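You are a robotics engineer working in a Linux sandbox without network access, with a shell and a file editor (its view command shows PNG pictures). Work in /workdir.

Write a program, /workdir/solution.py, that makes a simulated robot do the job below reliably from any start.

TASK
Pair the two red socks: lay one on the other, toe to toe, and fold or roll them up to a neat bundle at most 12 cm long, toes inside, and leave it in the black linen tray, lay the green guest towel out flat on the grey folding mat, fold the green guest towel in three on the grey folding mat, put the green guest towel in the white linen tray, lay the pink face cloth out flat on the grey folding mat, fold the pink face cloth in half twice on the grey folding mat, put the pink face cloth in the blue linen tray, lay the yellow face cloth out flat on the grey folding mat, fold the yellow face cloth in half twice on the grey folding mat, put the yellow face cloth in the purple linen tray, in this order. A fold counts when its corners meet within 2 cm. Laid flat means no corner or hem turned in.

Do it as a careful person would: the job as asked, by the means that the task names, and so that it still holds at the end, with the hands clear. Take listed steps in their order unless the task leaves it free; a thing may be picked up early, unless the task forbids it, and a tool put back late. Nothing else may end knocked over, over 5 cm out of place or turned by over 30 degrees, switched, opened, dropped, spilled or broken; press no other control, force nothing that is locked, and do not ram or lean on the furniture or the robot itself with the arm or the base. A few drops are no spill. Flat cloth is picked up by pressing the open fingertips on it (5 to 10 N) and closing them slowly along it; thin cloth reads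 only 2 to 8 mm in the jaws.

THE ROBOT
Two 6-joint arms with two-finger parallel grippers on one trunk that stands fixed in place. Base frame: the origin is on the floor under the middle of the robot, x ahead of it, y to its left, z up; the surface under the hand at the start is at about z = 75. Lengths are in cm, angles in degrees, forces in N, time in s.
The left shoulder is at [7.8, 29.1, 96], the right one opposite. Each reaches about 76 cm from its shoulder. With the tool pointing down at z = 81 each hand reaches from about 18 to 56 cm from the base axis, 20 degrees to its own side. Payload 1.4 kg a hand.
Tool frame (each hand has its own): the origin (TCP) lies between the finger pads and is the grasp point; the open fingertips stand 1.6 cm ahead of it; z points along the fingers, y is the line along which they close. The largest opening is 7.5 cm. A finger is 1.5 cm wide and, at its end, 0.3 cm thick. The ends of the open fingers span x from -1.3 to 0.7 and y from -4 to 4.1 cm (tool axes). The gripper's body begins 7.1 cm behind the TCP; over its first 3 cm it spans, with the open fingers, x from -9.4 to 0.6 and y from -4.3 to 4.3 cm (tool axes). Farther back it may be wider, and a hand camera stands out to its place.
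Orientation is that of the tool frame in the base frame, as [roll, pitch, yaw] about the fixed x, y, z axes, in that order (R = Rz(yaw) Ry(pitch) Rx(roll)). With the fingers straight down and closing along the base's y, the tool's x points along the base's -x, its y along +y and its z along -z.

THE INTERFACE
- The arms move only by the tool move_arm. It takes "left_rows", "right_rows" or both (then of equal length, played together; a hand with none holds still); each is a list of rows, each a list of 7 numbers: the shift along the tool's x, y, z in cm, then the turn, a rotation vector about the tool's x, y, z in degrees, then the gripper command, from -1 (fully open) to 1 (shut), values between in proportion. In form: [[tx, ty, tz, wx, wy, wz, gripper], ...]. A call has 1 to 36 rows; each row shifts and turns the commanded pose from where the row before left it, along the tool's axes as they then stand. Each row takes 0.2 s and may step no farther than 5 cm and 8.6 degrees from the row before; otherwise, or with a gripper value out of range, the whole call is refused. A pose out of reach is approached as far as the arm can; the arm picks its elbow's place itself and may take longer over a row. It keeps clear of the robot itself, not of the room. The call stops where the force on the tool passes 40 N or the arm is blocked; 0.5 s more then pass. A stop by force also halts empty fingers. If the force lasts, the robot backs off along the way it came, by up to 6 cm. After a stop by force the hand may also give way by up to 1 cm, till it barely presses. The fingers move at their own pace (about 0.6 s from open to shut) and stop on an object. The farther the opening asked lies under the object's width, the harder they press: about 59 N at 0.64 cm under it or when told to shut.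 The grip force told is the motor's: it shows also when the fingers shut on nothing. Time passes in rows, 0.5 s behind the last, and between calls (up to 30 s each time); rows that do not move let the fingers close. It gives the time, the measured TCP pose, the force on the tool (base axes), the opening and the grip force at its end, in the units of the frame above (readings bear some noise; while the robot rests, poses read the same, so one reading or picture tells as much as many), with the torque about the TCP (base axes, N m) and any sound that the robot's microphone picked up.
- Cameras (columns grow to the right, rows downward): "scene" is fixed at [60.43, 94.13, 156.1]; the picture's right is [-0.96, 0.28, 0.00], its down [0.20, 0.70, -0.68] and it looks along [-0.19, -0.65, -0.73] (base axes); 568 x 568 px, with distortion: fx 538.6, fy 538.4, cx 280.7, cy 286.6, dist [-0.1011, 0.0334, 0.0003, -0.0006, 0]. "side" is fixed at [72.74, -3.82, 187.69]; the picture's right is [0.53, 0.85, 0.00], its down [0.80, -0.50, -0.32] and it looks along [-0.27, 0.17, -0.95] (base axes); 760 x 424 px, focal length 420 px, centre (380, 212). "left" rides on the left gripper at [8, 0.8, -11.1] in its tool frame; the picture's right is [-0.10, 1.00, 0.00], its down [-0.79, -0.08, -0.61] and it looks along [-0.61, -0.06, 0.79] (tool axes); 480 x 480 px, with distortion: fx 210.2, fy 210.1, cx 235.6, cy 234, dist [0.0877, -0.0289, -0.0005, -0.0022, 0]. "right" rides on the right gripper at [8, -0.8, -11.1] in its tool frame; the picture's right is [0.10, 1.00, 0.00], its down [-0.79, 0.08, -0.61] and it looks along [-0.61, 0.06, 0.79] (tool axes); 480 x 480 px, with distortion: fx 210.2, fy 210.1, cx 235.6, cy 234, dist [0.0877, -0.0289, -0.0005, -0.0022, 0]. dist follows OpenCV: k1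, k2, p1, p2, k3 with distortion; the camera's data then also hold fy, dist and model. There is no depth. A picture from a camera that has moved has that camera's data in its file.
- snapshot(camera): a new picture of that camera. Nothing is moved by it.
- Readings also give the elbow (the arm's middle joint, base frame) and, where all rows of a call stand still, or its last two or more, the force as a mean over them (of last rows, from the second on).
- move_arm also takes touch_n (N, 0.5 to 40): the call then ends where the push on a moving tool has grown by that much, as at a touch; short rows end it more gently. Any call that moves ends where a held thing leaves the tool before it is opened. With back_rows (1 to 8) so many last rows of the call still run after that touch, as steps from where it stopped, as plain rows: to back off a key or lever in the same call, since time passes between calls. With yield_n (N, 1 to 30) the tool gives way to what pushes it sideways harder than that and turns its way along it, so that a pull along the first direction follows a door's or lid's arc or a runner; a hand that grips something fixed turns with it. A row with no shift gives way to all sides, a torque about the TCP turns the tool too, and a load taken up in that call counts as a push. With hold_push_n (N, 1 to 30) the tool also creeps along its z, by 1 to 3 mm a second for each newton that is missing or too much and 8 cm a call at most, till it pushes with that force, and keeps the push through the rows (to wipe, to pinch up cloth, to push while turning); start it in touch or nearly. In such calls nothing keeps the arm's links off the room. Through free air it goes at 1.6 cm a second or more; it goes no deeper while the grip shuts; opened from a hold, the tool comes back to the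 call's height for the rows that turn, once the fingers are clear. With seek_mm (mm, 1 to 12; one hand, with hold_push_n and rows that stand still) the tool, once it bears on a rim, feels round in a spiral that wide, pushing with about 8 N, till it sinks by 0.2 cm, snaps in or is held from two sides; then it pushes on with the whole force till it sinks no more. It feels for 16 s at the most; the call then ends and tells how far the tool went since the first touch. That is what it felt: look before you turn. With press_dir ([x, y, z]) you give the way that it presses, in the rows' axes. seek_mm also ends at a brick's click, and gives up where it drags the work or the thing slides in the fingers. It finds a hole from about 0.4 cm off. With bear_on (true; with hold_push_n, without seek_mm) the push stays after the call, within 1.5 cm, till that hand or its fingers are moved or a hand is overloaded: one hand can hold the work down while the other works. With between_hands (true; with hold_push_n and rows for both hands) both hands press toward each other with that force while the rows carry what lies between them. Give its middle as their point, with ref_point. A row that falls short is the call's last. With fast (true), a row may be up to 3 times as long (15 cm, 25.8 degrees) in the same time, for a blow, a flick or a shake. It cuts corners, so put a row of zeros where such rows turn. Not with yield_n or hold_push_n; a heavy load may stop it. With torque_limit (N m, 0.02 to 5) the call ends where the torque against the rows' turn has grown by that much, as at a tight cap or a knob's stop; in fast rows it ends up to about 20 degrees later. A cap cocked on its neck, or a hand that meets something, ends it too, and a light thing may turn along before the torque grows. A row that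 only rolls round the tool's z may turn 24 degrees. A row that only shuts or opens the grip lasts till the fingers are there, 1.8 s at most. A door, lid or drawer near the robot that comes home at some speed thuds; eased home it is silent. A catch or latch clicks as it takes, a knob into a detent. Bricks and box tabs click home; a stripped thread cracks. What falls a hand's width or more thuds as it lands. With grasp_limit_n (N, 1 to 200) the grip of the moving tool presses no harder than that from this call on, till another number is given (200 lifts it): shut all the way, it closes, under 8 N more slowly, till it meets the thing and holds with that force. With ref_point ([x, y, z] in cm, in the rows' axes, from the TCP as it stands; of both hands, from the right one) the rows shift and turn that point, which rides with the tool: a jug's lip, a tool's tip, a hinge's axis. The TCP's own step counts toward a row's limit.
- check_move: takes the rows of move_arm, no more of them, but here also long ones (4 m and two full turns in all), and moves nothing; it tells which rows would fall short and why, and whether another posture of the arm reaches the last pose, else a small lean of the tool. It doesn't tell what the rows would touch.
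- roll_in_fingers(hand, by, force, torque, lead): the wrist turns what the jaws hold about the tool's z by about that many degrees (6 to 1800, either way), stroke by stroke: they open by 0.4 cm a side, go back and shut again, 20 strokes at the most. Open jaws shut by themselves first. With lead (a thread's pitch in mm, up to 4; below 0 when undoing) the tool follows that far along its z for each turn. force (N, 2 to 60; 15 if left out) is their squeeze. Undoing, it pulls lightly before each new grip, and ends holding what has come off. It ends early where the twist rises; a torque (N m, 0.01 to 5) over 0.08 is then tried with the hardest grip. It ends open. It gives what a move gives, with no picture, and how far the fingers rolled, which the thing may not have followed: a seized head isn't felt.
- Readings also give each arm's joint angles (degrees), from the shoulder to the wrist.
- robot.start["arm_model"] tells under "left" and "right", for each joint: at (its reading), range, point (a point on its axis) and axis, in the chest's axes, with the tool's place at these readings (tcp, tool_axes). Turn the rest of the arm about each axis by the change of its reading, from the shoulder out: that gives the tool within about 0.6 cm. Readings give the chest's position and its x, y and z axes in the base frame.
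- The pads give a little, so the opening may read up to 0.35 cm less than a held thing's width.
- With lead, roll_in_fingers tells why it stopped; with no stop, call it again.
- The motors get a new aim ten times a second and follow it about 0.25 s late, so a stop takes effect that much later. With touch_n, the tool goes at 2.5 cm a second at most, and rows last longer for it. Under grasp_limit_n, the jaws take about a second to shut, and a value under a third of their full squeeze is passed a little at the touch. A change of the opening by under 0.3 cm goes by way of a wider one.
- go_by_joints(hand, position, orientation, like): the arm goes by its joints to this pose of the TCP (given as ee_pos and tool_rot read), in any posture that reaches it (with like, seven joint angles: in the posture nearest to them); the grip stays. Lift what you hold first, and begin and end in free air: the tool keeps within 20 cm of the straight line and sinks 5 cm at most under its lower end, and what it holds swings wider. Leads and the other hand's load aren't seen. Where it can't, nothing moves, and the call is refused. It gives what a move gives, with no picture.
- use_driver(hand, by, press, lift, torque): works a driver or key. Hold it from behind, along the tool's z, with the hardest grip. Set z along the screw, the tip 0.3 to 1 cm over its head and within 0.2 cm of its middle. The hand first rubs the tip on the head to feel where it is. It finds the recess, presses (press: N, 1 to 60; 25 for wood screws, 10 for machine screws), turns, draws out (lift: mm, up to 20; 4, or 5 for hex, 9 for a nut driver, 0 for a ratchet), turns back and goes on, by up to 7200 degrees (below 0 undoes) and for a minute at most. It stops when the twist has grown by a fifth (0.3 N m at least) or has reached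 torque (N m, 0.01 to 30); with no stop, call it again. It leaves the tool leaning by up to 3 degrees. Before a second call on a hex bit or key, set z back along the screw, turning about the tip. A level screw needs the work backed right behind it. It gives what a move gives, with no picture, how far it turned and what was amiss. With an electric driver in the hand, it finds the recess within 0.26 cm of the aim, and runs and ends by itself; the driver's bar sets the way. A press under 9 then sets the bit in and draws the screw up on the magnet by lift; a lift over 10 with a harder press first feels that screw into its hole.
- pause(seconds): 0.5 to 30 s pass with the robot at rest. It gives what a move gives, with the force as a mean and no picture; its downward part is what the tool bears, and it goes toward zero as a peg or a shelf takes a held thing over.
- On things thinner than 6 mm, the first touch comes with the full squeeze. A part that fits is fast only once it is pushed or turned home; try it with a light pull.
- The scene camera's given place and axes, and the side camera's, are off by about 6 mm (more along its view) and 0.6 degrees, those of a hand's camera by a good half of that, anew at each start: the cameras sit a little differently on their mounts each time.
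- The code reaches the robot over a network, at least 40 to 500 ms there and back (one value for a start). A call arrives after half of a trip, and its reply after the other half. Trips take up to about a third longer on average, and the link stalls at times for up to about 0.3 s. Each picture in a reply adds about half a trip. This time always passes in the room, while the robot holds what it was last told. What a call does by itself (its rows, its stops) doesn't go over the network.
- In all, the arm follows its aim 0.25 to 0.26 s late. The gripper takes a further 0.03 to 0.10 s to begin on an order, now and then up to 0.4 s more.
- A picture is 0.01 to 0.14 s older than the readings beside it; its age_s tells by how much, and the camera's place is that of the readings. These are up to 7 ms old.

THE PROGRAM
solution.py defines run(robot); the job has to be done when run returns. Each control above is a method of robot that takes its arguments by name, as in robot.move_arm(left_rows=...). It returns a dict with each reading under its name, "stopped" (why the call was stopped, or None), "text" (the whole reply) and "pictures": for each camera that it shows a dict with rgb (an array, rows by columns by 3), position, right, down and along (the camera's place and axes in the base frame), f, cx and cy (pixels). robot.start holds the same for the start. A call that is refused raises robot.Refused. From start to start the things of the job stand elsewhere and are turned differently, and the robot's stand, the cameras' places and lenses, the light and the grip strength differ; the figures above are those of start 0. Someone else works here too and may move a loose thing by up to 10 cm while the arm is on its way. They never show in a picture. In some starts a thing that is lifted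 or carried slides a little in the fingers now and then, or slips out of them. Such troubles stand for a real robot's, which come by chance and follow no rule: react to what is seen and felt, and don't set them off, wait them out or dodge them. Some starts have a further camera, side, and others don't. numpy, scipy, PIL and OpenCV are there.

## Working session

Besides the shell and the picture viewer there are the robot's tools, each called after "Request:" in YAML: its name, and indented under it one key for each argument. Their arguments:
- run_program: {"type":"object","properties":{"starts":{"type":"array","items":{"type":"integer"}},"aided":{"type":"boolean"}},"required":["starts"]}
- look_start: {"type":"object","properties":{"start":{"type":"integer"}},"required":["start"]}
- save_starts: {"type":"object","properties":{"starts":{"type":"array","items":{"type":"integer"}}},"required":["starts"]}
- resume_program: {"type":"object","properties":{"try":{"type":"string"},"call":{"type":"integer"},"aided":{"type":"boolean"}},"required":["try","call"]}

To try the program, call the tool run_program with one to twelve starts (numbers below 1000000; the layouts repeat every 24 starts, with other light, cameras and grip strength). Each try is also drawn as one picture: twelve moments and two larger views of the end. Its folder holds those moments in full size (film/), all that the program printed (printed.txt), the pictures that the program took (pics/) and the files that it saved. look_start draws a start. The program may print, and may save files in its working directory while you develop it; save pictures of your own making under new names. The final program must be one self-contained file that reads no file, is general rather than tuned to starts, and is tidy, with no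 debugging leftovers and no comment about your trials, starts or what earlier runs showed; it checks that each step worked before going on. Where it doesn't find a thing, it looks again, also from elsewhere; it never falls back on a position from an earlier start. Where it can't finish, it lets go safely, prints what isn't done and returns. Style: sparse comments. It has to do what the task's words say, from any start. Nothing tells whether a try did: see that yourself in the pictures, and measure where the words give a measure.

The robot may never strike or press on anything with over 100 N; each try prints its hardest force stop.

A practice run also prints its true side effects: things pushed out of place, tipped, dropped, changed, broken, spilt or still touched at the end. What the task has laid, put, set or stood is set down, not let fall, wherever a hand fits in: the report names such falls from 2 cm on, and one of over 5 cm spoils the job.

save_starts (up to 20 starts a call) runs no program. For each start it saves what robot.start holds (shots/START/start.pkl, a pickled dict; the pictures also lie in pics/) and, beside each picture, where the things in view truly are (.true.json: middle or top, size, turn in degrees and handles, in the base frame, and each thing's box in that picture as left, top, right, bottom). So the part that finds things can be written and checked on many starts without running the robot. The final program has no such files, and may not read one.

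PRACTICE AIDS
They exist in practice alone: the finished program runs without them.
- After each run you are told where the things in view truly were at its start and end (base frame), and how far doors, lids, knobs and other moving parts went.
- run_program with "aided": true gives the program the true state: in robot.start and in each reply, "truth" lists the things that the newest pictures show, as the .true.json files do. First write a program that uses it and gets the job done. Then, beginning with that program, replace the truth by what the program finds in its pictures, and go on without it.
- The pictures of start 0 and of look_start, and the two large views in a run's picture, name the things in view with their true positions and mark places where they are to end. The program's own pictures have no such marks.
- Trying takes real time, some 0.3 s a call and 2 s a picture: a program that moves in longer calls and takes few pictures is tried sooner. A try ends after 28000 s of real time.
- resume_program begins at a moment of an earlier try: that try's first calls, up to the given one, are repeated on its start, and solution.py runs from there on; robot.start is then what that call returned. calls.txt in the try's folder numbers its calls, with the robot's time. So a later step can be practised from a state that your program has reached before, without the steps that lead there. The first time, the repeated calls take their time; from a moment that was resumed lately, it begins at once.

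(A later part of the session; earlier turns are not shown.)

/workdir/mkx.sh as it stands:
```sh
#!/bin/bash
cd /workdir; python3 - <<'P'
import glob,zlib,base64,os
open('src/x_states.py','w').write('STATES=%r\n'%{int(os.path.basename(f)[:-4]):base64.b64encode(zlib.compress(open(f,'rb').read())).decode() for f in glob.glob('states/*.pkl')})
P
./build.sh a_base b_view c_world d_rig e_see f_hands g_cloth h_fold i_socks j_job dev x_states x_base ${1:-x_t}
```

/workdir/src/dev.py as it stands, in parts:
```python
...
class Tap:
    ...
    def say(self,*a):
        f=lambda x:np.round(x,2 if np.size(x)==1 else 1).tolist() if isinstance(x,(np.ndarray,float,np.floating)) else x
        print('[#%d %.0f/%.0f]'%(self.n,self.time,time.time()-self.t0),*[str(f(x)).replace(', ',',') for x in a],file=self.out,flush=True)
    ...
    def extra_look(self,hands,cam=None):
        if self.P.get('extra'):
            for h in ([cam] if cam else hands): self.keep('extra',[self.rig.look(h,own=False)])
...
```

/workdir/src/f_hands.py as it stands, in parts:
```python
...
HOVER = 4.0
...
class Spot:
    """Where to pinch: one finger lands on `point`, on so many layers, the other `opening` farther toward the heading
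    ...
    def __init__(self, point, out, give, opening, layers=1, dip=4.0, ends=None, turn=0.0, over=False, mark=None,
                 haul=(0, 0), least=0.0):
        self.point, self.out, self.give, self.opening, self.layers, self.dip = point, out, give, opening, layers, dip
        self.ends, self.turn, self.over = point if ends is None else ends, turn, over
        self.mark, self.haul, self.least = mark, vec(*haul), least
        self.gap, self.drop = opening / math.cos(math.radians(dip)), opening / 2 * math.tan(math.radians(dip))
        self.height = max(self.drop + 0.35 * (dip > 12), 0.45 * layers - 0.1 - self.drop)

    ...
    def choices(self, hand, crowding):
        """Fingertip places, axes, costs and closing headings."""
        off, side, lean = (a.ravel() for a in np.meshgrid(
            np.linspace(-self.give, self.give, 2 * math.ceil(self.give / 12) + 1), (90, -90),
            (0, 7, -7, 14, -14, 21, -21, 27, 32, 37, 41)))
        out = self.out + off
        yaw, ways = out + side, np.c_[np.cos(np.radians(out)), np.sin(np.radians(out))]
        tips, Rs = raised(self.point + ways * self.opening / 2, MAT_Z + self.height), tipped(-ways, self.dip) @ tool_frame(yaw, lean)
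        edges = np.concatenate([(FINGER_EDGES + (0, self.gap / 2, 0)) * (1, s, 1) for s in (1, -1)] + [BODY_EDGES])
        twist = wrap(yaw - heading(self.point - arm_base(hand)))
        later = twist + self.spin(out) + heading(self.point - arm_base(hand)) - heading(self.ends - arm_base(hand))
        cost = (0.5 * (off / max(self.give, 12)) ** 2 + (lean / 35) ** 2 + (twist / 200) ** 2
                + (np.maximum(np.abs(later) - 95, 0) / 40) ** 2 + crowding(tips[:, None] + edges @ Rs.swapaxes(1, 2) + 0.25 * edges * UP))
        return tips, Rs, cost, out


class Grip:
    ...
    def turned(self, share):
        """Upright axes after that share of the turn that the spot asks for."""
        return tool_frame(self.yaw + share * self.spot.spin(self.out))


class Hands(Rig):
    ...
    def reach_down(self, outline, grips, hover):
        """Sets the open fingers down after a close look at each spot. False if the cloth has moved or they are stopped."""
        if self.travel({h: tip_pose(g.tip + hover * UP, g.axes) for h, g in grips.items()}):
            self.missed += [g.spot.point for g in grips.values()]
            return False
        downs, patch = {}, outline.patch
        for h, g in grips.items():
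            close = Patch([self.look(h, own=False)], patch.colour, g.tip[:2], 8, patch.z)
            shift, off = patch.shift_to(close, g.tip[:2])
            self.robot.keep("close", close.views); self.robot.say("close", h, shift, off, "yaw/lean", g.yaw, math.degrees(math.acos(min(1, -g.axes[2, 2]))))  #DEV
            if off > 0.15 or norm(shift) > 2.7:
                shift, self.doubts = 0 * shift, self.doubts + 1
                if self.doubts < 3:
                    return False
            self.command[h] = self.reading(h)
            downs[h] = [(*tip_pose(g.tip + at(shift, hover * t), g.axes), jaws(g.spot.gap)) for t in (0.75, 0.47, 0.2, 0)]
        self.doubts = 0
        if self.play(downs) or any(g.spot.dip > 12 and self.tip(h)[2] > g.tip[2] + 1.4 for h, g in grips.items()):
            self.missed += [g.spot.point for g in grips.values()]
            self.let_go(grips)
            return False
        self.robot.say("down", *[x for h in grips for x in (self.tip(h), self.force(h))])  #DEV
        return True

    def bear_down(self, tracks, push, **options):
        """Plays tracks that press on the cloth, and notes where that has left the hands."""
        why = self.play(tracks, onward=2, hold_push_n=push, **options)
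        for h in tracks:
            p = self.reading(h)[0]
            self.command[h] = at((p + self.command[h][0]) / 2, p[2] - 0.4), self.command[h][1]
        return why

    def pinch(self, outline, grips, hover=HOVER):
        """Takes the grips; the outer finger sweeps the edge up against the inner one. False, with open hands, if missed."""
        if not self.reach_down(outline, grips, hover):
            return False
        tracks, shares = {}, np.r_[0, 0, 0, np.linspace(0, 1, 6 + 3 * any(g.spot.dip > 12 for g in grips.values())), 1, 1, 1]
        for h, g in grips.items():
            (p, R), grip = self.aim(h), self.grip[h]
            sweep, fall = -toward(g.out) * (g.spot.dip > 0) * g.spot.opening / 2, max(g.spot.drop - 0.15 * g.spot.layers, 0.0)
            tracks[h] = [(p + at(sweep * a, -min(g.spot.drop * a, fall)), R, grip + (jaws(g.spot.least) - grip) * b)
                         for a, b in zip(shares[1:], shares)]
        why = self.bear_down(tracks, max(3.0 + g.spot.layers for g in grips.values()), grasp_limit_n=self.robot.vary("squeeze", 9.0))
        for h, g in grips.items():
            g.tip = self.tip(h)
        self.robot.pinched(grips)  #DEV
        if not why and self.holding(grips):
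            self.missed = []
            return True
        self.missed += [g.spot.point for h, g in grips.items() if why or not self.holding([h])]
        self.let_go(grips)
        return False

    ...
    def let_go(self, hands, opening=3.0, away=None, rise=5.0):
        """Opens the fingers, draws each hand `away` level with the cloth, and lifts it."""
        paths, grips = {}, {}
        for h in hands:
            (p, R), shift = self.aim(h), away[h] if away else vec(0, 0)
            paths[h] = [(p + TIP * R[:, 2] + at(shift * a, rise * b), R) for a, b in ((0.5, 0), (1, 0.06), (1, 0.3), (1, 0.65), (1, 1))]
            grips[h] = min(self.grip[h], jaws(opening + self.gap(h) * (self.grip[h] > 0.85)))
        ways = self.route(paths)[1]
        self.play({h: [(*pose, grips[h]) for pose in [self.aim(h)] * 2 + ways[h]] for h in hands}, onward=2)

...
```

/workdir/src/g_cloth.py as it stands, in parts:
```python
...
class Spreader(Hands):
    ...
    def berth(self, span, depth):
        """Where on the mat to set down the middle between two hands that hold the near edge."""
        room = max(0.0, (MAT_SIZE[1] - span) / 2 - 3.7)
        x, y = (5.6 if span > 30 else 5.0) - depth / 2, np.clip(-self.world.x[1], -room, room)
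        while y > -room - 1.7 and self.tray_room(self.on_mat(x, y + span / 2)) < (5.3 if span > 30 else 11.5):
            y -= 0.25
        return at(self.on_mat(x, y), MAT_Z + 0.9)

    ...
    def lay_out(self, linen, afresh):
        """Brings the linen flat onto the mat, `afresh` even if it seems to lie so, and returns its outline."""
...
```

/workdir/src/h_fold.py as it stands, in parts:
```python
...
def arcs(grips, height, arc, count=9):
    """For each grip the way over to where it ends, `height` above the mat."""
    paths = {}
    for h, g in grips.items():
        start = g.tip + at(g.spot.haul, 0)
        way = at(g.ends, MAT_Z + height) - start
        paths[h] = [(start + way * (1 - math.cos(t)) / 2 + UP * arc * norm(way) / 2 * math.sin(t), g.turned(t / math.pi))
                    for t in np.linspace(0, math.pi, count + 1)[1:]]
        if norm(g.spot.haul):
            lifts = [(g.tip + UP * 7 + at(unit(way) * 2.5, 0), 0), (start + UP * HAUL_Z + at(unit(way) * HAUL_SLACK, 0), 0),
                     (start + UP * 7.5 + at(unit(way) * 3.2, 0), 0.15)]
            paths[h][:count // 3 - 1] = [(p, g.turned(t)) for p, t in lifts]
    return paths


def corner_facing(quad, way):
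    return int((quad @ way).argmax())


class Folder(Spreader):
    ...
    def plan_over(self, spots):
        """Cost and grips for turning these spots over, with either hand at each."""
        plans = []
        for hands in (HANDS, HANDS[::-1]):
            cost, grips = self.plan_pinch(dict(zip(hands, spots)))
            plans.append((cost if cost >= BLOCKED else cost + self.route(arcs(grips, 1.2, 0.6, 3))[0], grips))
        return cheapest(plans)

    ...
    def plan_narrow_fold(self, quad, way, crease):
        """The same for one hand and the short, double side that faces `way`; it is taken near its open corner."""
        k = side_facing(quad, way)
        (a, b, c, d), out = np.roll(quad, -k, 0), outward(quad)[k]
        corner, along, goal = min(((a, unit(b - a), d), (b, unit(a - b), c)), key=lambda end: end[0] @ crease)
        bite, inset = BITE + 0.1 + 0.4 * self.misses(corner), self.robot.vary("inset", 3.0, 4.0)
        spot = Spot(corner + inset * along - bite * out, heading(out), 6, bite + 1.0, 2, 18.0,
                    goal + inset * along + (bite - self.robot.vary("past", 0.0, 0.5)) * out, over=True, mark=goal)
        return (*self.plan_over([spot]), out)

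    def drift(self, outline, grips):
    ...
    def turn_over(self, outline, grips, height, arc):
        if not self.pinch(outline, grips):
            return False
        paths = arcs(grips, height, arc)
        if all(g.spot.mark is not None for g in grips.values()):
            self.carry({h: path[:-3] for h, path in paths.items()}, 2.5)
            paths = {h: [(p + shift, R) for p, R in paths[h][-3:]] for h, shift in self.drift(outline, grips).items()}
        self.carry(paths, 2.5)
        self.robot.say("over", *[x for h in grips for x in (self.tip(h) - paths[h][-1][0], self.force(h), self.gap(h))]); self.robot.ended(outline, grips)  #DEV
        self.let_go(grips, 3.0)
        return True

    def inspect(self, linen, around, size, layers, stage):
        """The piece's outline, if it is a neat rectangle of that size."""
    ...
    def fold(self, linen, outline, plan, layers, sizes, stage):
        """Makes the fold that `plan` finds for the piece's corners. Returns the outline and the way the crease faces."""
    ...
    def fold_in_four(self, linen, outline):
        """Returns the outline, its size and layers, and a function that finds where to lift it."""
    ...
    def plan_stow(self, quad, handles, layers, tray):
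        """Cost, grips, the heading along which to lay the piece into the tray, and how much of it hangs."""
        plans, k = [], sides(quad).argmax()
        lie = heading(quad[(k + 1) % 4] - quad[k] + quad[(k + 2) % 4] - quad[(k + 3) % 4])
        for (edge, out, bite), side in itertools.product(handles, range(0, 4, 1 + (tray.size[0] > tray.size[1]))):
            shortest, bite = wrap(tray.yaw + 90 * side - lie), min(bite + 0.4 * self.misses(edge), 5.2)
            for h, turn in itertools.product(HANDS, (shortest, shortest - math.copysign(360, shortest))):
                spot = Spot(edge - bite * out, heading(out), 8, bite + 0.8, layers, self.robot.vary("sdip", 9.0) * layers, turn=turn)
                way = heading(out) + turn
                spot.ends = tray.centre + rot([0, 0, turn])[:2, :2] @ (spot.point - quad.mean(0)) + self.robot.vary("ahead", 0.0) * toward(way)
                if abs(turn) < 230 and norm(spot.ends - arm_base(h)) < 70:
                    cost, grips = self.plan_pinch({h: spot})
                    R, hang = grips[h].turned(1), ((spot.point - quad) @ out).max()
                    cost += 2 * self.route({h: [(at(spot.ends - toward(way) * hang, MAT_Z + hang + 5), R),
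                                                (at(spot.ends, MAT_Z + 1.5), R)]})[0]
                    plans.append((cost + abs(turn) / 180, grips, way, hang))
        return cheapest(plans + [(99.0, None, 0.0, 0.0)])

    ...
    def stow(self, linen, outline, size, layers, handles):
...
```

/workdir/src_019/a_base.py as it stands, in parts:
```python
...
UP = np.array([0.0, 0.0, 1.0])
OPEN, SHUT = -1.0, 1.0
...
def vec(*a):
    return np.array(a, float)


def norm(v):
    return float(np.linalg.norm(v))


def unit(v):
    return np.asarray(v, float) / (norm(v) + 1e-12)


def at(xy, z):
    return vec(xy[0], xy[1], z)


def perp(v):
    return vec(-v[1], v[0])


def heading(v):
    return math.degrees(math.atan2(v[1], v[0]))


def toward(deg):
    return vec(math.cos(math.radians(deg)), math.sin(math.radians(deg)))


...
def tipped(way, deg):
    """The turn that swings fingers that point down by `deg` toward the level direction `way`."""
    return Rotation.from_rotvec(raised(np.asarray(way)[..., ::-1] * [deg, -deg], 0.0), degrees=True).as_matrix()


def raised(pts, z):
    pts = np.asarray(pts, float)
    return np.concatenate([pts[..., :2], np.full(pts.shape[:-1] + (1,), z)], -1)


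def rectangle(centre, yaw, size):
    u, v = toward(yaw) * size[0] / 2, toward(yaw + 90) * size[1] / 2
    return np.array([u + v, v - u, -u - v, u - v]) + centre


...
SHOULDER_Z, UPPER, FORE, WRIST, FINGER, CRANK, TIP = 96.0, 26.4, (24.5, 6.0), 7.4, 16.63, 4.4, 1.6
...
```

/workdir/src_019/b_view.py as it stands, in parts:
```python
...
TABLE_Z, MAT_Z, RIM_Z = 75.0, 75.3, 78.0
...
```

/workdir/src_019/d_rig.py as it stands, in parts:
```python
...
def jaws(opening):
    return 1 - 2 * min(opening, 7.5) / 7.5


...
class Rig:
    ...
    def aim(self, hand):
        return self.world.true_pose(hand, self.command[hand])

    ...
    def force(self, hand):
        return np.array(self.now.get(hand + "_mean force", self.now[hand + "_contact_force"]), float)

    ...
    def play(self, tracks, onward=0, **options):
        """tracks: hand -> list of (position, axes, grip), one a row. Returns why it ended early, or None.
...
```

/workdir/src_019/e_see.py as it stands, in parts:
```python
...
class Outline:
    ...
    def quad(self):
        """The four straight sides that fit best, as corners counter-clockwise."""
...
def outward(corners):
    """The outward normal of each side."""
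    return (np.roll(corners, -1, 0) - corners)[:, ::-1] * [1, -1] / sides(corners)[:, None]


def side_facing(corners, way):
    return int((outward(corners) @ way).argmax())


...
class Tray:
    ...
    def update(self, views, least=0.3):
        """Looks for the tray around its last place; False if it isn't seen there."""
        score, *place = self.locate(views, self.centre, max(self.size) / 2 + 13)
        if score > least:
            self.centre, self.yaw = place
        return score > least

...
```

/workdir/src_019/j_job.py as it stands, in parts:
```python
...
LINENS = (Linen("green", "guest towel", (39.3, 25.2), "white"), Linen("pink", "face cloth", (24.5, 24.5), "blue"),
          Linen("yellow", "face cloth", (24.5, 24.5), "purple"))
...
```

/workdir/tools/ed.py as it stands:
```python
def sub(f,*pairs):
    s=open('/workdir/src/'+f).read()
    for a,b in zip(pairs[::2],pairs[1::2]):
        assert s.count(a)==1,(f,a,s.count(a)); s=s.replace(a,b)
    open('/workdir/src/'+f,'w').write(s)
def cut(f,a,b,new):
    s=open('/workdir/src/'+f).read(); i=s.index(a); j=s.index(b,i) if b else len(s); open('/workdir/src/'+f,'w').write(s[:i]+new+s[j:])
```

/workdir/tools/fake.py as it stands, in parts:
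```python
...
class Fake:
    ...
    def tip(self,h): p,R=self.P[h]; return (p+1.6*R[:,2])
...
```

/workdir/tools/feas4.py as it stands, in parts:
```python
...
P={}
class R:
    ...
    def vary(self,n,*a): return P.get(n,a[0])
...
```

```bash
cd /workdir && sed -i 's/(5.3 if span > 30 else 11.5)/(5.3 if span > 30 else 14.5)/' src/g_cloth.py && OMP_NUM_THREADS=1 python3 tools/feas4.py | cut -c1-130 | head -8
cat > src/x_t.py <<'P'
def trial(f,tap):
    run=int(os.getcwd().split('/')[-1][:3]); tap.use_oracle=6; tap.P.update(corners=0,extra=1,tuck=1.4,inset=3.0,past=0.9)
    tap.P.update({24:dict(by='corner',ahead=0.5,open=4.0),}[run])
    o=f.lay_out(f.L,True); f.stow(f.L,*f.fold_in_four(f.L,o))
P
./mkx.sh
```

```text
17 -27.8 berth [-7.2 -1.9] f1 3.6 f2 0.0 ['right'] blue 1.0 ('left', 38, 135, 0) purple 0.9 ('left', 38, 135, -1)
2 -17.8 berth [-7.2 -1.9] f1 1.8 f2 0.0 ['right'] blue 0.9 ('left', 38, 135, 0) purple 0.9 ('left', 38, 135, 3)
3 -17.8 berth [-7.2 -1.9] f1 1.8 f2 0.0 ['right'] blue 0.9 ('left', 38, 135, 0) purple 0.9 ('left', 38, 135, 0)
21 -17.8 berth [-7.2 -2.9] f1 2.0 f2 0.0 ['right'] blue 1.5 ('left', 38, 135, -89) purple 0.9 ('left', 38, 135, 3)
4 -7.8 berth [-7.2 -2. ] f1 1.3 f2 0.0 ['right'] blue 0.9 ('left', 38, 135, 0) purple 0.8 ('left', 38, 135, -1)
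8 -7.8 berth [-7.2 -2. ] f1 1.3 f2 0.0 ['right'] blue 0.9 ('left', 38, 135, 0) purple 0.8 ('left', 38, 135, 0)
1 2.2 berth [-7.2 -3. ] f1 1.2 f2 0.0 ['right'] blue 0.7 ('left', 38, 135, 3) purple 0.9 ('left', 38, 135, 0)
13 2.2 berth [-7.2 -2.2] f1 1.2 f2 0.0 ['right'] blue 0.7 ('left', 38, 135, 1) purple 0.9 ('left', 38, 135, -1)
```

Request:
resume_program:
  try: "012_start74"
  call: 66
  aided: true

```text
start 74: the program ran to its end; ended at 310 s after 74 calls; force stops 1, the hardest at 40 N; side effects: none; picture: runs/024_start74/film.png
truly, at the start (base frame, cm): linen sock top [67.1, 10.3, 75.4], turned 88.0 degrees; red sock middle [27.5, -12.9, 75.7], its own corners (two of the hem, then the upper outer ends) [[19.4, -25.0, 75.8], [33.5, -15.7, 75.8], [31.9, 1.7, 75.8], [26.3, 0.8, 76.0]], the middle of its top edge [26.2, -15.4, 75.4], 100% lying open; red sock middle [43.4, -18.3, 75.7], its own corners (two of the hem, then the upper outer ends) [[37.3, -31.5, 75.8], [49.8, -20.1, 75.8], [45.4, -3.2, 75.9], [40.0, -4.9, 76.0]], the middle of its top edge [42.5, -21.0, 75.4], 100% lying open; green guest towel middle [61.5, -11.6, 77.9], its own corners [[62.5, -4.4, 75.3], [69.8, -11.3, 75.8], [54.2, -22.8, 75.4], [65.0, -6.0, 80.0]], 21% lying open; grey folding mat top [34.0, -17.8, 75.3], turned 90.0 degrees; linen towel top [33.0, 13.7, 75.4], turned -90.0 degrees; pink face cloth middle [41.8, -49.9, 77.0], its own corners [[34.6, -44.4, 76.1], [39.0, -52.0, 75.3], [37.7, -60.7, 75.3], [37.8, -42.9, 76.4]], 30% lying open; linen pink top [26.0, 31.4, 75.4], turned -90.0 degrees; yellow face cloth middle [59.5, -39.8, 76.9], its own corners [[67.6, -33.7, 77.5], [67.4, -42.6, 76.5], [61.3, -52.6, 76.8], [58.9, -31.2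, 75.3]], 32% lying open; linen yellow top [45.2, 31.9, 75.4], turned -87.0 degrees; white linen tray middle [33.0, 13.7, 76.5], turned -90.0 degrees; blue linen tray middle [26.0, 31.4, 76.5], turned -90.0 degrees; purple linen tray middle [45.2, 31.9, 76.5], turned -87.0 degrees
truly, at the end (base frame, cm): linen sock top [67.1, 10.3, 75.4], turned 88.0 degrees; red sock middle [68.2, 10.3, 76.9], its own corners (two of the hem, then the upper outer ends) [[70.8, 8.1, 77.5], [64.6, 14.7, 76.1], [69.5, 13.6, 75.6], [68.9, 8.0, 75.5]], the middle of its top edge [63.2, 8.4, 77.3], 43% lying open; red sock middle [68.4, 9.8, 76.9], its own corners (two of the hem, then the upper outer ends) [[70.0, 9.1, 76.5], [63.5, 14.0, 77.0], [68.3, 12.4, 75.6], [67.6, 7.2, 75.5]], the middle of its top edge [64.3, 8.2, 75.9], 33% lying open; green guest towel middle [61.5, -11.6, 77.9], its own corners [[62.5, -4.4, 75.3], [69.8, -11.3, 75.8], [54.2, -22.8, 75.4], [65.0, -6.0, 80.0]], 21% lying open; grey folding mat top [34.0, -17.8, 75.3], turned 90.0 degrees; linen towel top [33.0, 13.7, 75.4], turned -90.0 degrees; pink face cloth middle [41.5, -49.8, 77.0], its own corners [[34.6, -44.5, 76.1], [39.0, -52.0, 75.3], [37.8, -60.9, 75.2], [37.3, -42.1, 75.3]], 31% lying open; linen pink top [26.0, 31.4, 75.4], turned -90.0 degrees; yellow face cloth middle [44.9, 30.7, 76.6], its own corners [[39.5, 36.7, 77.3], [39.1, 35.1, 78.2], [39.1, 35.9, 75.7], [38.8, 36.7, 77.0]], 26% lying open; linen yellow top [45.2, 31.9, 75.4], turned -87.0 degrees; purple linen tray middle [45.2, 31.9, 76.5], turned -87.0 degrees; address label middle [37.5, 48.0, 82.5], turned -90.0 degrees; label feeder middle [40.1, 48.0, 78.7], turned -90.0 degrees; blue linen tray middle [26.0, 31.4, 76.5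], turned -90.0 degrees; white linen tray middle [33.0, 13.7, 76.5], turned -90.0 degrees; red tape gun middle [35.4, 62.9, 77.9], turned 2.0 degrees
truly, parts that move: brown carton right bottom flap turns from 90 (shut) to 0 (open) degrees: -0 at the start, -0 to -0 on the way, -0 at the end; brown carton back bottom flap turns from 90 (shut) to 0 (open) degrees: 0 at the start, 0 to 0 on the way, 0 at the end
```

```bash
cd /workdir; tail -42 runs/024_start74/say.txt | cut -c1-230; ls runs/024_start74/v | tail -12; cat tools/vs.py
```

```text
[#24 210/158] taut 19.46 0.28 0.47
[#30 224/199] NOTE flat None [23.5,24.1,24.0,24.2] misfit 0.63 off 1.02 err None 0.99 76.6 [[47.1,-30.1,75.6],[23.1,-31.0,76.6],[21.3,-8.0,75.6],[45.1,-5.6,75.6]]
[#30 224/199] PLAN half 1.42 ['right','left'] [1.0,0.1] {'short': 0.3}
[#32 230/207] close right [0.0,-0.5] 0.0 yaw/lean 83.69 4.0
[#33 230/208] close left [0.3,0.0] 0.0 yaw/lean -76.31 21.36
[#34 233/216] down [45.8,-28.3,75.6] [-2.2,0.5,3.7] [44.7,-8.4,75.8] [1.4,-2.0,5.8]
[#35 237/231] shut [44.5,-28.1,75.8] [1.1,0.9,5.7] 0.73 9.6 [43.4,-8.9,75.9] [0.2,0.9,5.5] 0.71 8.6
[#38 239/244] drift right [0.6,-0.3] 0.0 0.99
[#38 239/244] drift left [0.1,-0.3] 0.009999999776482582 0.98
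[#38 239/244] drift true right [1.0,-0.3] seen [0.6,-0.3]
[#38 239/244] drift true left [0.4,0.5] seen [0.1,-0.3]
[#39 241/252] over [-0.2,-0.1,0.2] [-1.9,-0.4,0.9] 0.52 [-0.0,0.1,0.2] [-1.0,-0.2,3.0] 0.52
[#42 249/270] NOTE half True [11.1,26.0,12.0,24.8] misfit 1.44 off 1.45 err 1.75 0.51 77.9 [[23.9,-29.7,77.2],[24.8,-31.2,76.5],[22.6,-7.2,75.6],[23.6,-5.9,77.9]]
[#42 249/270] PLAN quarter 0.12 ['right'] [0.1,-1.0] {}
[#44 252/277] close right [0.0,-0.1] 0.029999999329447746 yaw/lean 4.08 19.27
[#45 254/280] down [26.2,-30.4,76.6] [5.2,-2.8,15.7]
[#46 258/298] shut [25.9,-28.2,76.3] [0.4,-0.3,6.3] 0.61 10.3
[#48 261/309] drift right [0.1,0.1] 0.03999999910593033 0.99
[#48 261/309] drift true right [-0.0,-0.0] seen [0.1,0.1]
[#49 262/315] over [0.2,-0.2,0.2] [-0.7,-0.9,3.0] 0.55
[#52 267/326] NOTE quarter True [13.1,11.9,12.3,13.3] misfit 0.74 off 1.05 err 2.25 0.27 79.9 [[23.7,-5.3,76.9],[23.8,-6.6,78.1],[22.5,-7.2,75.6],[22.9,-5.8,76.9]]
[#54 270/332] tray purple True [44.4,31.4] 3.0 [0.4,-0.2]
[#54 270/332] blocked 11.34 {'cbite': (np.int64(0),5.0),'sdip': (np.int64(0),9.0)}
[#54 270/333] PLAN stow 0.1 ['left'] [-0.0,1.0] {'cbite': 5.0,'sdip': 9.0,'by': 'any'}
[#56 274/340] close left [-0.1,-0.1] 0.0 yaw/lean -4.0 36.0
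[#57 276/342] down [29.2,-7.3,77.3] [0.3,-0.3,0.7]
[#58 278/346]    ! stopped in row 9 (left hand): the force on the tool passed its limit at 40 N (the readings are from after the stop); the commanded pose is now the measured one
[#58 278/346] shut [29.1,-7.9,76.8] [0.2,-0.1,0.7] 3.74 0.1
[#61 285/359] NOTE again True [13.1,11.8,12.0,13.0] misfit 0.68 off 0.83 err None 0.27 79.9 [[23.7,-5.3,76.9],[23.8,-6.6,78.1],[22.5,-7.2,75.6],[22.9,-5.8,76.9]]
[#61 285/359] blocked 11.3 {'cbite': (np.int64(0),5.0),'sdip': (np.int64(0),9.0),'by': (0,'any'),'squeeze': (np.int64(0),9.0)}
[#61 285/359] PLAN stow 0.12 ['left'] [-0.0,1.0] {'cbite': 5.0,'sdip': 9.0,'by': 'any','squeeze': 9.0}
[#63 290/366] close left [0.3,-0.1] 0.0 yaw/lean -4.91 36.0
[#64 292/369] down [29.6,-7.6,77.5] [-1.6,-0.3,-0.7]
[#65 297/387] shut [29.2,-10.2,76.3] [-1.1,4.3,6.3] 1.33 6.5
[#65 297/387] TRACK shut spread 3.6 [[-4.8,3.7,2.1],[-5.3,2.4,2.7],[-6.3,2.9,-0.7],[-5.5,3.8,1.3]]
[#69 303/414] recheck True [0.1,0.1] [0.4,-0.1]
[#69 303/414] TRACK hang spread 5.6 [[-5.9,0.9,3.3],[-5.8,-1.7,2.8],[-6.4,3.1,-0.1],[-6.6,0.8,2.4]]
[#70 305/425] in [0.1,-0.2,0.1] [-0.9,0.5,5.0] 1.06
[#70 305/425] TRACK laid spread 5.9 [[-5.8,1.4,3.0],[-5.7,-0.7,3.3],[-6.1,2.9,-1.3],[-6.3,2.2,2.1]]
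[#74 310/439] NOTE stowed True [12.5,12.0,11.3,13.1] misfit 0.51 off 0.93 err 1.65 0.26 78.9 [[38.4,36.4,77.3],[38.0,34.8,78.2],[38.0,35.6,75.7],[37.7,36.4,77.0]]
[#74 310/439] TRACK stowed spread 2.6 [[0.4,0.6,1.9],[-0.0,-1.0,2.8],[-0.0,-0.2,0.3],[-0.3,0.6,1.6]]
[#74 310/439] placed -1.41 -0.02 -0.35
011_yellow.pkl
012_close.pkl
013_drift.pkl
014_yellow.pkl
015_tray.pkl
016_close.pkl
017_yellow.pkl
018_close.pkl
019_extra.pkl
020_recheck.pkl
021_extra.pkl
022_yellow.pkl
"""vs.py COLS SIZE globs...: sheet of kept views; TOP=half (cm) draws them from above around the outline"""
import pickle,glob,sys,cv2,numpy as np,os
sys.path.insert(0,'/workdir/tools')
from sheet import sheet
G={}
exec(''.join(open(f'/workdir/src/{n}.py').read()+'\n' for n in 'a_base b_view c_world d_rig e_see'.split()),G)
def lv(f): return pickle.load(open(f,'rb'))
def mkview(d):
    v=G['View'](d['name'],dict(rgb=d['rgb'],position=d['pos'],right=d['R'][:,0],down=d['R'][:,1],along=d['R'][:,2],f=d['K'][0,0],fy=d['K'][1,1],cx=d['K'][0,2],cy=d['K'][1,2],dist=d['dist']))
    v.free=np.unpackbits(d['free'])[:v.free.size].reshape(v.free.shape).astype(np.float32)
    c=d.get('cast')
    if c is not None and len(c)==3: v.ch-=c
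    else: v.balance(np.r_[c if c is not None else (0,0),4.4],G['raised'](np.mgrid[18:66:1.5,-45:45:1.5].reshape(2,-1).T,75.3))
    return v
def top(views,centre,half,size,z=75.7):
    g=np.indices((size,size)).transpose(1,2,0)*(2*half/(size-1)); grid=G['raised'](centre+half-g,z)
    out=np.zeros((size,size,3),np.uint8); best=np.zeros((size,size))
    for v in views:
        uv=v.project(grid); w=(G['sample'](np.ones_like(v.free),uv)>0.99)*(0.01+(G['sample'](v.free,uv)>0.99))*(v.K[0,0]*(v.pos[2]-z)/((grid-v.pos)**2).sum(-1))
        im=cv2.remap(v.rgb,uv.astype(np.float32),None,cv2.INTER_CUBIC); m=w>best; out[m]=im[m][:,::-1]; best=np.maximum(best,w)
    return out,lambda p:tuple(np.round((centre+half-np.array(p)[:2])[::-1]*(size-1)/(2*half)).astype(int).tolist())
def pic(f,size=None,half=None):
    d=lv(f)
    if half and d['pts']:
        P=np.concatenate(d['pts']); c=(P.max(0)+P.min(0))/2
        im,px=top([mkview(v) for v in d['views']],c,half,size)
        if os.environ.get('GAM'): im=(255*(im/255.)**0.6).astype(np.uint8)
        col=os.path.basename(f)[4:-4]
        if 'grey folding mat' in d['T'] and not os.environ.get('PLAIN'):
            off=d['mat'][:2]-np.array(d['T']['grey folding mat']['top'][:2])
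            for n,t in d['T'].items():
                if n.startswith(col) and 'own_corners' in t:
                    for k,p in enumerate(t['own_corners']): cv2.circle(im,px(np.array(p[:2])+off),3,[(255,0,0),(0,0,0),(255,255,255),(255,0,255)][k],1)
    else:
        im=d['views'][0]['rgb'][:,:,::-1].copy()
        if d['views'][0]['name']!='scene': im=im[::-1,::-1].copy()
        if size: im=cv2.resize(im,(size,size),interpolation=cv2.INTER_AREA)
    cv2.putText(im,f.split('/')[-3].split('_start')[-1]+' '+os.path.basename(f)[:-4]+' #%d'%d['n'],(4,14),0,0.45,(0,255,255),1)
    return im
if __name__=='__main__':
    fs=[f for p in sys.argv[3:] for f in sorted(glob.glob('/workdir/runs/'+p+('' if p.endswith('.pkl') else '.pkl')))]
    cv2.imwrite('/workdir/view/a.png',sheet([pic(f,int(sys.argv[2]),float(os.environ.get('TOP',0))) for f in fs],int(sys.argv[1]))); print(len(fs))
```

```bash
cd /workdir && cat > /tmp/e.py <<'P'
import sys; sys.path.insert(0,'tools')
from ed import *
sub('f_hands.py','''haul=(0, 0), least=0.0):''','''haul=(0, 0), least=0.0, slide=0.0):''',
'''self.mark, self.haul, self.least = mark, vec(*haul), least''','''self.mark, self.haul, self.least, self.slide = mark, vec(*haul), least, slide''',
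'''raised(self.point + ways * self.opening / 2, MAT_Z''','''raised(self.point + ways * (self.slide or self.opening / 2), MAT_Z''')
cut('f_hands.py','    def pinch(','        for h, g in grips.items():\n            g.tip = self.tip(h)','''    def nip(self, grips):
        """The outer finger sweeps the edge up against the inner one."""
        tracks, shares = {}, np.r_[0, 0, 0, np.linspace(0, 1, 6 + 3 * any(g.spot.dip > 12 for g in grips.values())), 1, 1, 1]
        for h, g in grips.items():
            (p, R), grip = self.aim(h), self.grip[h]
            sweep, fall = -toward(g.out) * (g.spot.dip > 0) * g.spot.opening / 2, max(g.spot.drop - 0.15 * g.spot.layers, 0.0)
            tracks[h] = [(p + at(sweep * a, -min(g.spot.drop * a, fall)), R, grip + (jaws(g.spot.least) - grip) * b)
                         for a, b in zip(shares[1:], shares)]
        return self.bear_down(tracks, max(3.0 + g.spot.layers for g in grips.values()), grasp_limit_n=self.robot.vary("squeeze", 9.0))

    def scoop(self, grips):
        """The outer finger slides in under all layers, like a spatula, before the jaws close."""
        (h, g), = grips.items()
        (p, R), slide = self.aim(h), at(toward(g.out), 0) * g.spot.slide
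        track = [(p - slide * t, R, self.grip[h]) for t in np.r_[0, 0, 0, np.linspace(0, 1, 7), 1]]
        why = self.bear_down({h: track}, self.robot.vary("spush", 3.0), press_dir=[float(v) for v in -R[2]])
        self.robot.say("slid", self.tip(h) - g.tip, self.force(h)); self.robot.track("slid", h); self.robot.extra_look(grips)  #DEV
        return why or self.play({h: [(*self.aim(h), g) for g in np.r_[np.linspace(self.grip[h], SHUT, 6)[1:], [SHUT] * 3]]},
                                grasp_limit_n=self.robot.vary("squeeze", 9.0))

    def pinch(self, outline, grips, hover=HOVER):
        """Takes the grips. False, with open hands, if missed."""
        if not self.reach_down(outline, grips, hover):
            return False
        why = self.scoop(grips) if any(g.spot.slide for g in grips.values()) else self.nip(grips)
''')
sub('h_fold.py','''                spot = Spot(edge - bite * out, heading(out), 8, bite + 0.8, layers, self.robot.vary("sdip", 9.0) * layers, turn=turn)
''','''                dip, lip = self.robot.vary("sdip", 40.0), self.robot.vary("lip", 1.0)
                opening = self.robot.vary("sgap", 6.0) * toward(dip)[0]
                spot = Spot(edge - bite * out, heading(out), 8, opening, layers, dip, turn=turn, slide=bite + lip - opening / 2)
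''')
P
python3 /tmp/e.py
cat > src/x_t.py <<'P'
OPT={25:dict(side=90,bite=4.5,sdip=42,tilt=20,ahead=0.5,open=4.0),}
def trial(f,tap):
    run=int(os.getcwd().split('/')[-1][:3]); tap.use_oracle=6; tap.P.update(corners=0,extra=1); tap.P.update(OPT[run]); f.L=LINENS[2]
    size=np.divide(f.L.size,2); o=f.inspect(f.L,rectangle(vec(29,-12),0,(13,13)),size,4,'again')
    def handles(quad):
        way=toward(tap.P['side'])
        if tap.P['side']%90:
            c=quad[corner_facing(quad,way)]; return [(c,unit(c-quad.mean(0)),tap.P['bite'])]
        k=side_facing(quad,way); return [(np.roll(quad,-k,0)[:2].mean(0)+tap.P.get('off',0)*perp(way),outward(quad)[k],tap.P['bite'])]
    f.stow(f.L,o,size,4,handles)
P
./mkx.sh; sed -n '116,121p' runs/024_start74/calls.txt; cat tools/fake.py | head -30
```

```text
116 264.6 s move_arm
117 266.7 s move_arm
118 266.8 s snapshot
119 270.3 s move_arm
120 270.4 s snapshot
121 274.4 s move_arm
"""dry run of solution.py against a kinematic stand-in with paper-like cloth, to catch crashes"""
import sys,os,json,pickle,time,numpy as np,cv2
from scipy.spatial.transform import Rotation
s=int(sys.argv[1]); G={}
os.system(f'rm -rf /tmp/dry_start{s}'); os.makedirs(f'/tmp/dry_start{s}',exist_ok=True); os.chdir(f'/tmp/dry_start{s}')
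exec(open('/workdir/solution.py').read(),G)
H=G['HANDS']; unit=G['unit']; toward=G['toward']
def rgb(t,g=130): t=G['TINTS'][t] if isinstance(t,str) else t; return [min(255,(g+4)*np.exp(t[0])-4),g,min(255,(g+4)*np.exp(t[1])-4)]
def fill(poly):
    lo=poly.min(0)-1; m=np.zeros((400,400),np.uint8); cv2.fillPoly(m,[np.round((poly-lo)/0.15).astype(np.int32)],1)
    return np.argwhere(m)[:,::-1]*0.15+lo
class Fake:
    class Refused(Exception): pass
    def __init__(self):
        self.start=d=pickle.load(open(f'/workdir/shots/{s}/start.pkl','rb'))
        self.T=T=json.load(open(f'/workdir/shots/{s}/pics/000_scene.true.json'))['things']
        self.P={h:(np.array(d[h+'_ee_pos']),Rotation.from_euler('xyz',d[h+'_tool_rot'],degrees=True).as_matrix()) for h in H}; self.t=0; self.d=dict(d)
        self.C=[]; self.hold={}; self.rays={}
        for t in T:
            if 'own_corners' not in t: continue
            oc=np.array(t['own_corners'])[:,:2]; c=np.array(t['corners'])[:,:2]
            if 'sock' in t['name']:
                n=np.array(t['neck'][:2]); toe=oc[0]; f=unit(oc[1]-oc[0]); w=np.array([f[1],-f[0]])
                poly=np.array([toe+w*2,toe+f*3+w*4,oc[1],oc[2],oc[3],n,toe+f*2-w*1.5])
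            else: poly=cv2.convexHull(oc.astype(np.float32))[:,0].astype(float)
            self.C.append(dict(t=t,pts=np.r_[oc,fill(poly)],col=t['name'].split()[0]))
        self.mat=[t for t in T if 'mat' in t['name']][0]
        for n in d['pictures']: d['pictures'][n]=self.render(n)
        d['truth']=self.truth()
    def truth(self):
```

Request:
resume_program:
  try: "024_start74"
  call: 118
  aided: true

```text
start 74: the program ran to its end; ended at 303 s after 23 calls; force stops 0; side effects: none; picture: runs/025_start74/film.png
truly, at the start (base frame, cm): linen sock top [67.1, 10.3, 75.4], turned 88.0 degrees; red sock middle [27.5, -12.9, 75.7], its own corners (two of the hem, then the upper outer ends) [[19.4, -25.0, 75.8], [33.5, -15.7, 75.8], [31.9, 1.7, 75.8], [26.3, 0.8, 76.0]], the middle of its top edge [26.2, -15.4, 75.4], 100% lying open; red sock middle [43.4, -18.3, 75.7], its own corners (two of the hem, then the upper outer ends) [[37.3, -31.5, 75.8], [49.8, -20.1, 75.8], [45.4, -3.2, 75.9], [40.0, -4.9, 76.0]], the middle of its top edge [42.5, -21.0, 75.4], 100% lying open; green guest towel middle [61.5, -11.6, 77.9], its own corners [[62.5, -4.4, 75.3], [69.8, -11.3, 75.8], [54.2, -22.8, 75.4], [65.0, -6.0, 80.0]], 21% lying open; grey folding mat top [34.0, -17.8, 75.3], turned 90.0 degrees; linen towel top [33.0, 13.7, 75.4], turned -90.0 degrees; pink face cloth middle [41.8, -49.9, 77.0], its own corners [[34.6, -44.4, 76.1], [39.0, -52.0, 75.3], [37.7, -60.7, 75.3], [37.8, -42.9, 76.4]], 30% lying open; linen pink top [26.0, 31.4, 75.4], turned -90.0 degrees; yellow face cloth middle [59.5, -39.8, 76.9], its own corners [[67.6, -33.7, 77.5], [67.4, -42.6, 76.5], [61.3, -52.6, 76.8], [58.9, -31.2, 75.3]], 32%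 lying open; linen yellow top [45.2, 31.9, 75.4], turned -87.0 degrees; white linen tray middle [33.0, 13.7, 76.5], turned -90.0 degrees; blue linen tray middle [26.0, 31.4, 76.5], turned -90.0 degrees; purple linen tray middle [45.2, 31.9, 76.5], turned -87.0 degrees
truly, at the end (base frame, cm): linen sock top [67.1, 10.3, 75.4], turned 88.0 degrees; red sock middle [68.2, 10.3, 76.9], its own corners (two of the hem, then the upper outer ends) [[70.8, 8.1, 77.5], [64.6, 14.7, 76.1], [69.5, 13.6, 75.6], [68.9, 8.0, 75.5]], the middle of its top edge [63.2, 8.4, 77.3], 43% lying open; red sock middle [68.4, 9.8, 76.9], its own corners (two of the hem, then the upper outer ends) [[70.0, 9.1, 76.5], [63.5, 14.0, 77.0], [68.3, 12.4, 75.6], [67.6, 7.2, 75.5]], the middle of its top edge [64.3, 8.2, 75.9], 33% lying open; green guest towel middle [61.5, -11.6, 77.9], its own corners [[62.5, -4.4, 75.3], [69.8, -11.3, 75.8], [54.2, -22.8, 75.4], [65.0, -6.0, 80.0]], 21% lying open; grey folding mat top [34.0, -17.8, 75.3], turned 90.0 degrees; linen towel top [33.0, 13.7, 75.4], turned -90.0 degrees; pink face cloth middle [41.5, -49.8, 77.0], its own corners [[34.6, -44.5, 76.1], [39.0, -52.0, 75.3], [37.8, -60.9, 75.2], [37.3, -42.1, 75.3]], 31% lying open; linen pink top [26.0, 31.4, 75.4], turned -90.0 degrees; yellow face cloth middle [44.7, 31.8, 76.6], its own corners [[39.6, 38.2, 76.7], [39.1, 36.4, 78.1], [38.2, 36.6, 75.7], [38.7, 37.5, 76.7]], 28% lying open; linen yellow top [45.2, 31.9, 75.4], turned -87.0 degrees; red tape gun middle [35.4, 62.9, 77.9], turned 2.0 degrees; address label middle [37.5, 48.0, 82.5], turned -90.0 degrees; label feeder middle [40.1, 48.0, 78.7], turned -90.0 degrees; brown carton right wall middle [34.0, 79.5, 75.4], turned to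 2.0 degrees (shut 90.0, open 0.0); brown carton right bottom flap middle [25.8, 79.5, 75.4], turned to -0.0 degrees (shut 90.0, open 0.0); brown carton back wall middle [34.0, 83.0, 76.1], turned to 178.0 degrees (shut 90.0, open 0.0)
truly, parts that move: brown carton right bottom flap turns from 90 (shut) to 0 (open) degrees: -0 at the start, -0 to -0 on the way, -0 at the end; brown carton back bottom flap turns from 90 (shut) to 0 (open) degrees: 0 at the start, 0 to 0 on the way, 0 at the end; brown carton back wall turns from 90 (shut) to 0 (open) degrees: 178 at the start, 178 to 178 on the way, 178 at the end; brown carton right wall turns from 90 (shut) to 0 (open) degrees: 2 at the start, 2 to 2 on the way, 2 at the end
```

```bash
cd /workdir; cat runs/025_start74/say.txt | cut -c1-230; ls runs/025_start74/v
```

```text
[#2 268/3] NOTE again True [13.0,11.9,12.2,13.2] misfit 0.71 off 0.97 err None 0.27 79.9 [[23.7,-5.2,76.9],[23.8,-6.5,78.1],[22.5,-7.1,75.6],[22.9,-5.7,76.9]]
[#4 272/9] tray purple True [44.2,31.4] 3.0 [0.1,-0.2]
[#4 272/9] PLAN stow 0.11 ['left'] [-0.0,1.0] {'lip': 1.0,'sgap': 6.0}
[#6 275/15] close left [-0.1,0.0] 0.0 yaw/lean -3.8 42.0
[#7 277/17] down [29.2,-6.9,77.8] [-0.3,0.3,0.9]
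[#8 280/22] slid [-0.5,-3.1,0.1] [-0.5,5.0,6.0]
[#8 280/22] TRACK slid spread 2.8 [[-5.0,4.7,-1.2],[-5.3,3.3,0.4],[-6.3,2.8,-2.2],[-5.8,4.3,-1.3]]
[#10 285/36] shut [29.0,-10.1,77.6] [-0.0,0.3,0.3] 1.56 6.8
[#10 285/36] TRACK shut spread 4.4 [[-4.0,4.3,-0.6],[-5.7,2.5,2.1],[-6.1,2.9,-2.0],[-4.9,3.9,-2.0]]
[#14 290/65] recheck True [0.4,0.1] [0.4,-0.1]
[#14 290/65] TRACK hang spread 6.5 [[-4.6,3.0,2.8],[-6.0,-1.6,3.1],[-6.4,3.6,-0.6],[-4.9,4.2,0.3]]
[#15 293/74] in [-0.1,-0.2,0.2] [-2.3,-1.1,0.8] 1.55
[#15 293/74] TRACK laid spread 5.3 [[-4.6,3.7,1.9],[-5.9,0.6,3.4],[-6.6,2.7,-1.4],[-5.3,3.5,-0.9]]
[#23 303/93] NOTE stowed True [13.8,13.6,11.9,11.7] misfit 1.12 off 1.58 err 2.13 0.28 79.1 [[38.5,37.9,76.7],[38.0,36.1,78.1],[37.1,36.3,75.7],[37.6,37.2,76.7]]
[#23 303/93] TRACK stowed spread 2.6 [[0.7,1.0,1.3],[0.2,-0.8,2.7],[-0.7,-0.6,0.3],[-0.2,0.3,1.3]]
[#23 303/93] placed -0.15 -0.44 -0.07
001_yellow.pkl
002_tray.pkl
003_close.pkl
004_extra.pkl
005_extra.pkl
006_recheck.pkl
007_extra.pkl
008_yellow.pkl
```

```bash
cd /workdir && PLAIN=1 python3 tools/vs.py 4 360 '025_start74/v/00[134578]*' '025_start74/v/006*'
```

```text
7
```

View /workdir/view/a.png

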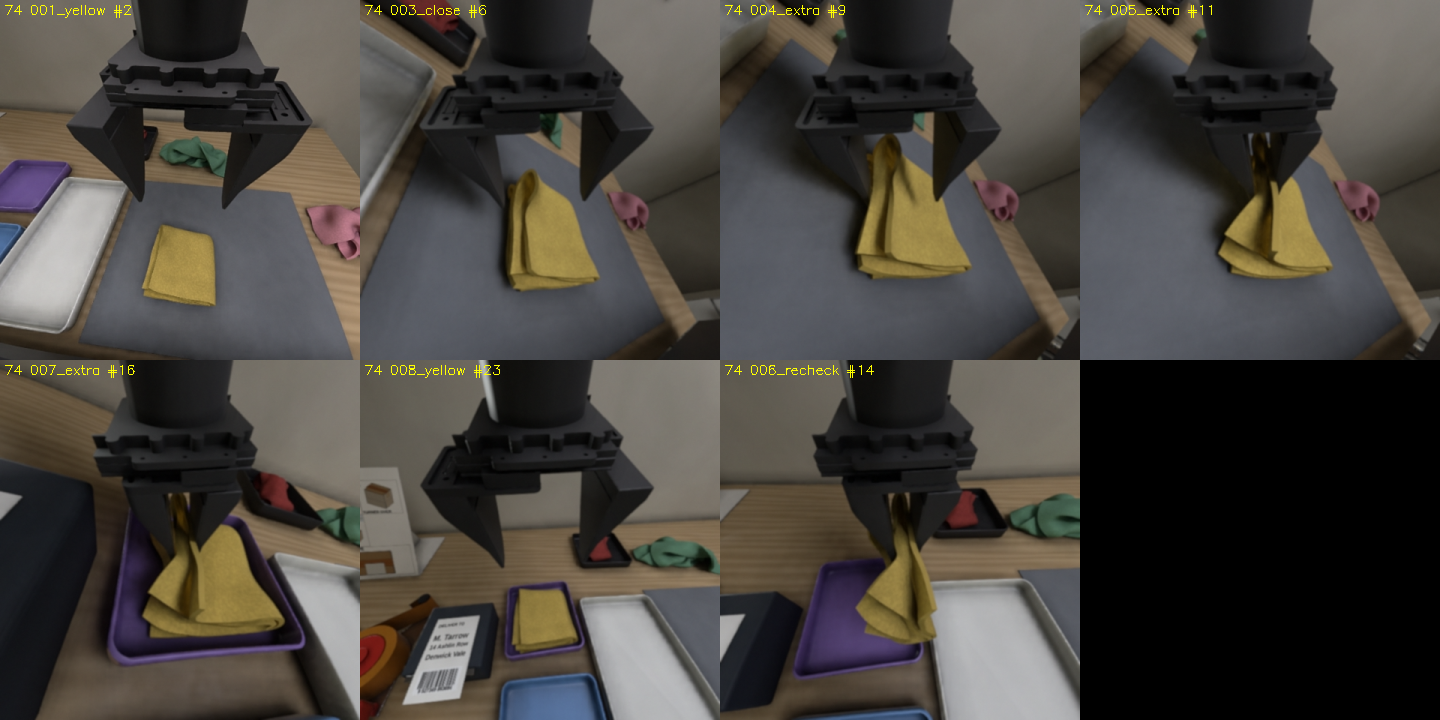

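```bash
cd /workdir && cat > /tmp/e.py <<'P'
import sys; sys.path.insert(0,'tools')
from ed import *
sub('f_hands.py','''            paths[h] = [(p + TIP * R[:, 2] + at(shift * a, rise * b), R) for a, b in ((0.5, 0), (1, 0.06), (1, 0.3), (1, 0.65), (1, 1))]
''','''            back = rise * unit(R[:, 1] * R[2, 1] - UP) / -unit(R[:, 1] * R[2, 1] - UP)[2] * -1
            paths[h] = [(p + TIP * R[:, 2] + at(shift * a, 0) + back * b, R) for a, b in ((0.5, 0), (1, 0.06), (1, 0.3), (1, 0.65), (1, 1))]
''')
sub('f_hands.py','''            back = rise * unit(R[:, 1] * R[2, 1] - UP) / -unit(R[:, 1] * R[2, 1] - UP)[2] * -1
''','''            back = rise * (UP - R[:, 1] * R[2, 1]) / (1 - R[2, 1] ** 2)
''','''draws each hand `away` level with the cloth, and lifts it.''','''draws each hand `away` level with the cloth, and lifts it along its pads.''')
sub('h_fold.py','''        paths[h] = [(start + way * (1 - math.cos(t)) / 2 + UP * arc * norm(way) / 2 * math.sin(t), g.turned(t / math.pi))
''','''        tilt = g.spot.dip * (g.spot.slide > 0)
        paths[h] = [(start + way * (1 - math.cos(t)) / 2 + UP * arc * norm(way) / 2 * math.sin(t),
                     tipped(-toward(g.out), tilt * math.cos(t)) @ g.turned(t / math.pi))
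''','''        return (*self.plan_over([spot]), out)
''','''        if self.robot.vary("mode", "nip", "scoop") == "scoop":
            bite, dip = self.robot.vary("fbite", 4.0), self.robot.vary("fdip", 38.0)
            opening = 5.0 * toward(dip)[0]
            spot = Spot(corner + inset * along - bite * out, heading(out), 6, opening, 2, dip,
                        goal + inset * along + (bite - self.robot.vary("fpast", 0.5)) * out, over=True, mark=goal, slide=bite + 1 - opening / 2)
        return (*self.plan_over([spot]), out)
''','''        self.let_go(grips, 3.0)
        return True''','''        self.robot.extra_look(grips)  #DEV
        self.let_go(grips, 1.6 if any(g.spot.slide for g in grips.values()) else 3.0)
        return True''')
P
python3 /tmp/e.py
cat > src/x_t.py <<'P'
OPT={26:dict(mode='scoop',inset=4.0),}
def trial(f,tap):
    run=int(os.getcwd().split('/')[-1][:3]); tap.use_oracle=6; tap.P.update(corners=0,extra=1); tap.P.update(OPT[run]); f.L=LINENS[2]
    half,quarter=np.divide(f.L.size,(1,2)),np.divide(f.L.size,2); o=f.inspect(f.L,rectangle(vec(29,-18),0,(13,25)),half,2,'again')
    f.fold(f.L,o,lambda q:f.plan_narrow_fold(q,vec(0,-1),vec(1,0)),(2,4),(half,quarter),'quarter')
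P
./mkx.sh; sed -n '106,110p' runs/024_start74/calls.txt
```

```text
106 243.6 s move_arm
107 248.7 s move_arm
108 248.8 s snapshot
109 252.3 s move_arm
110 252.4 s snapshot
```

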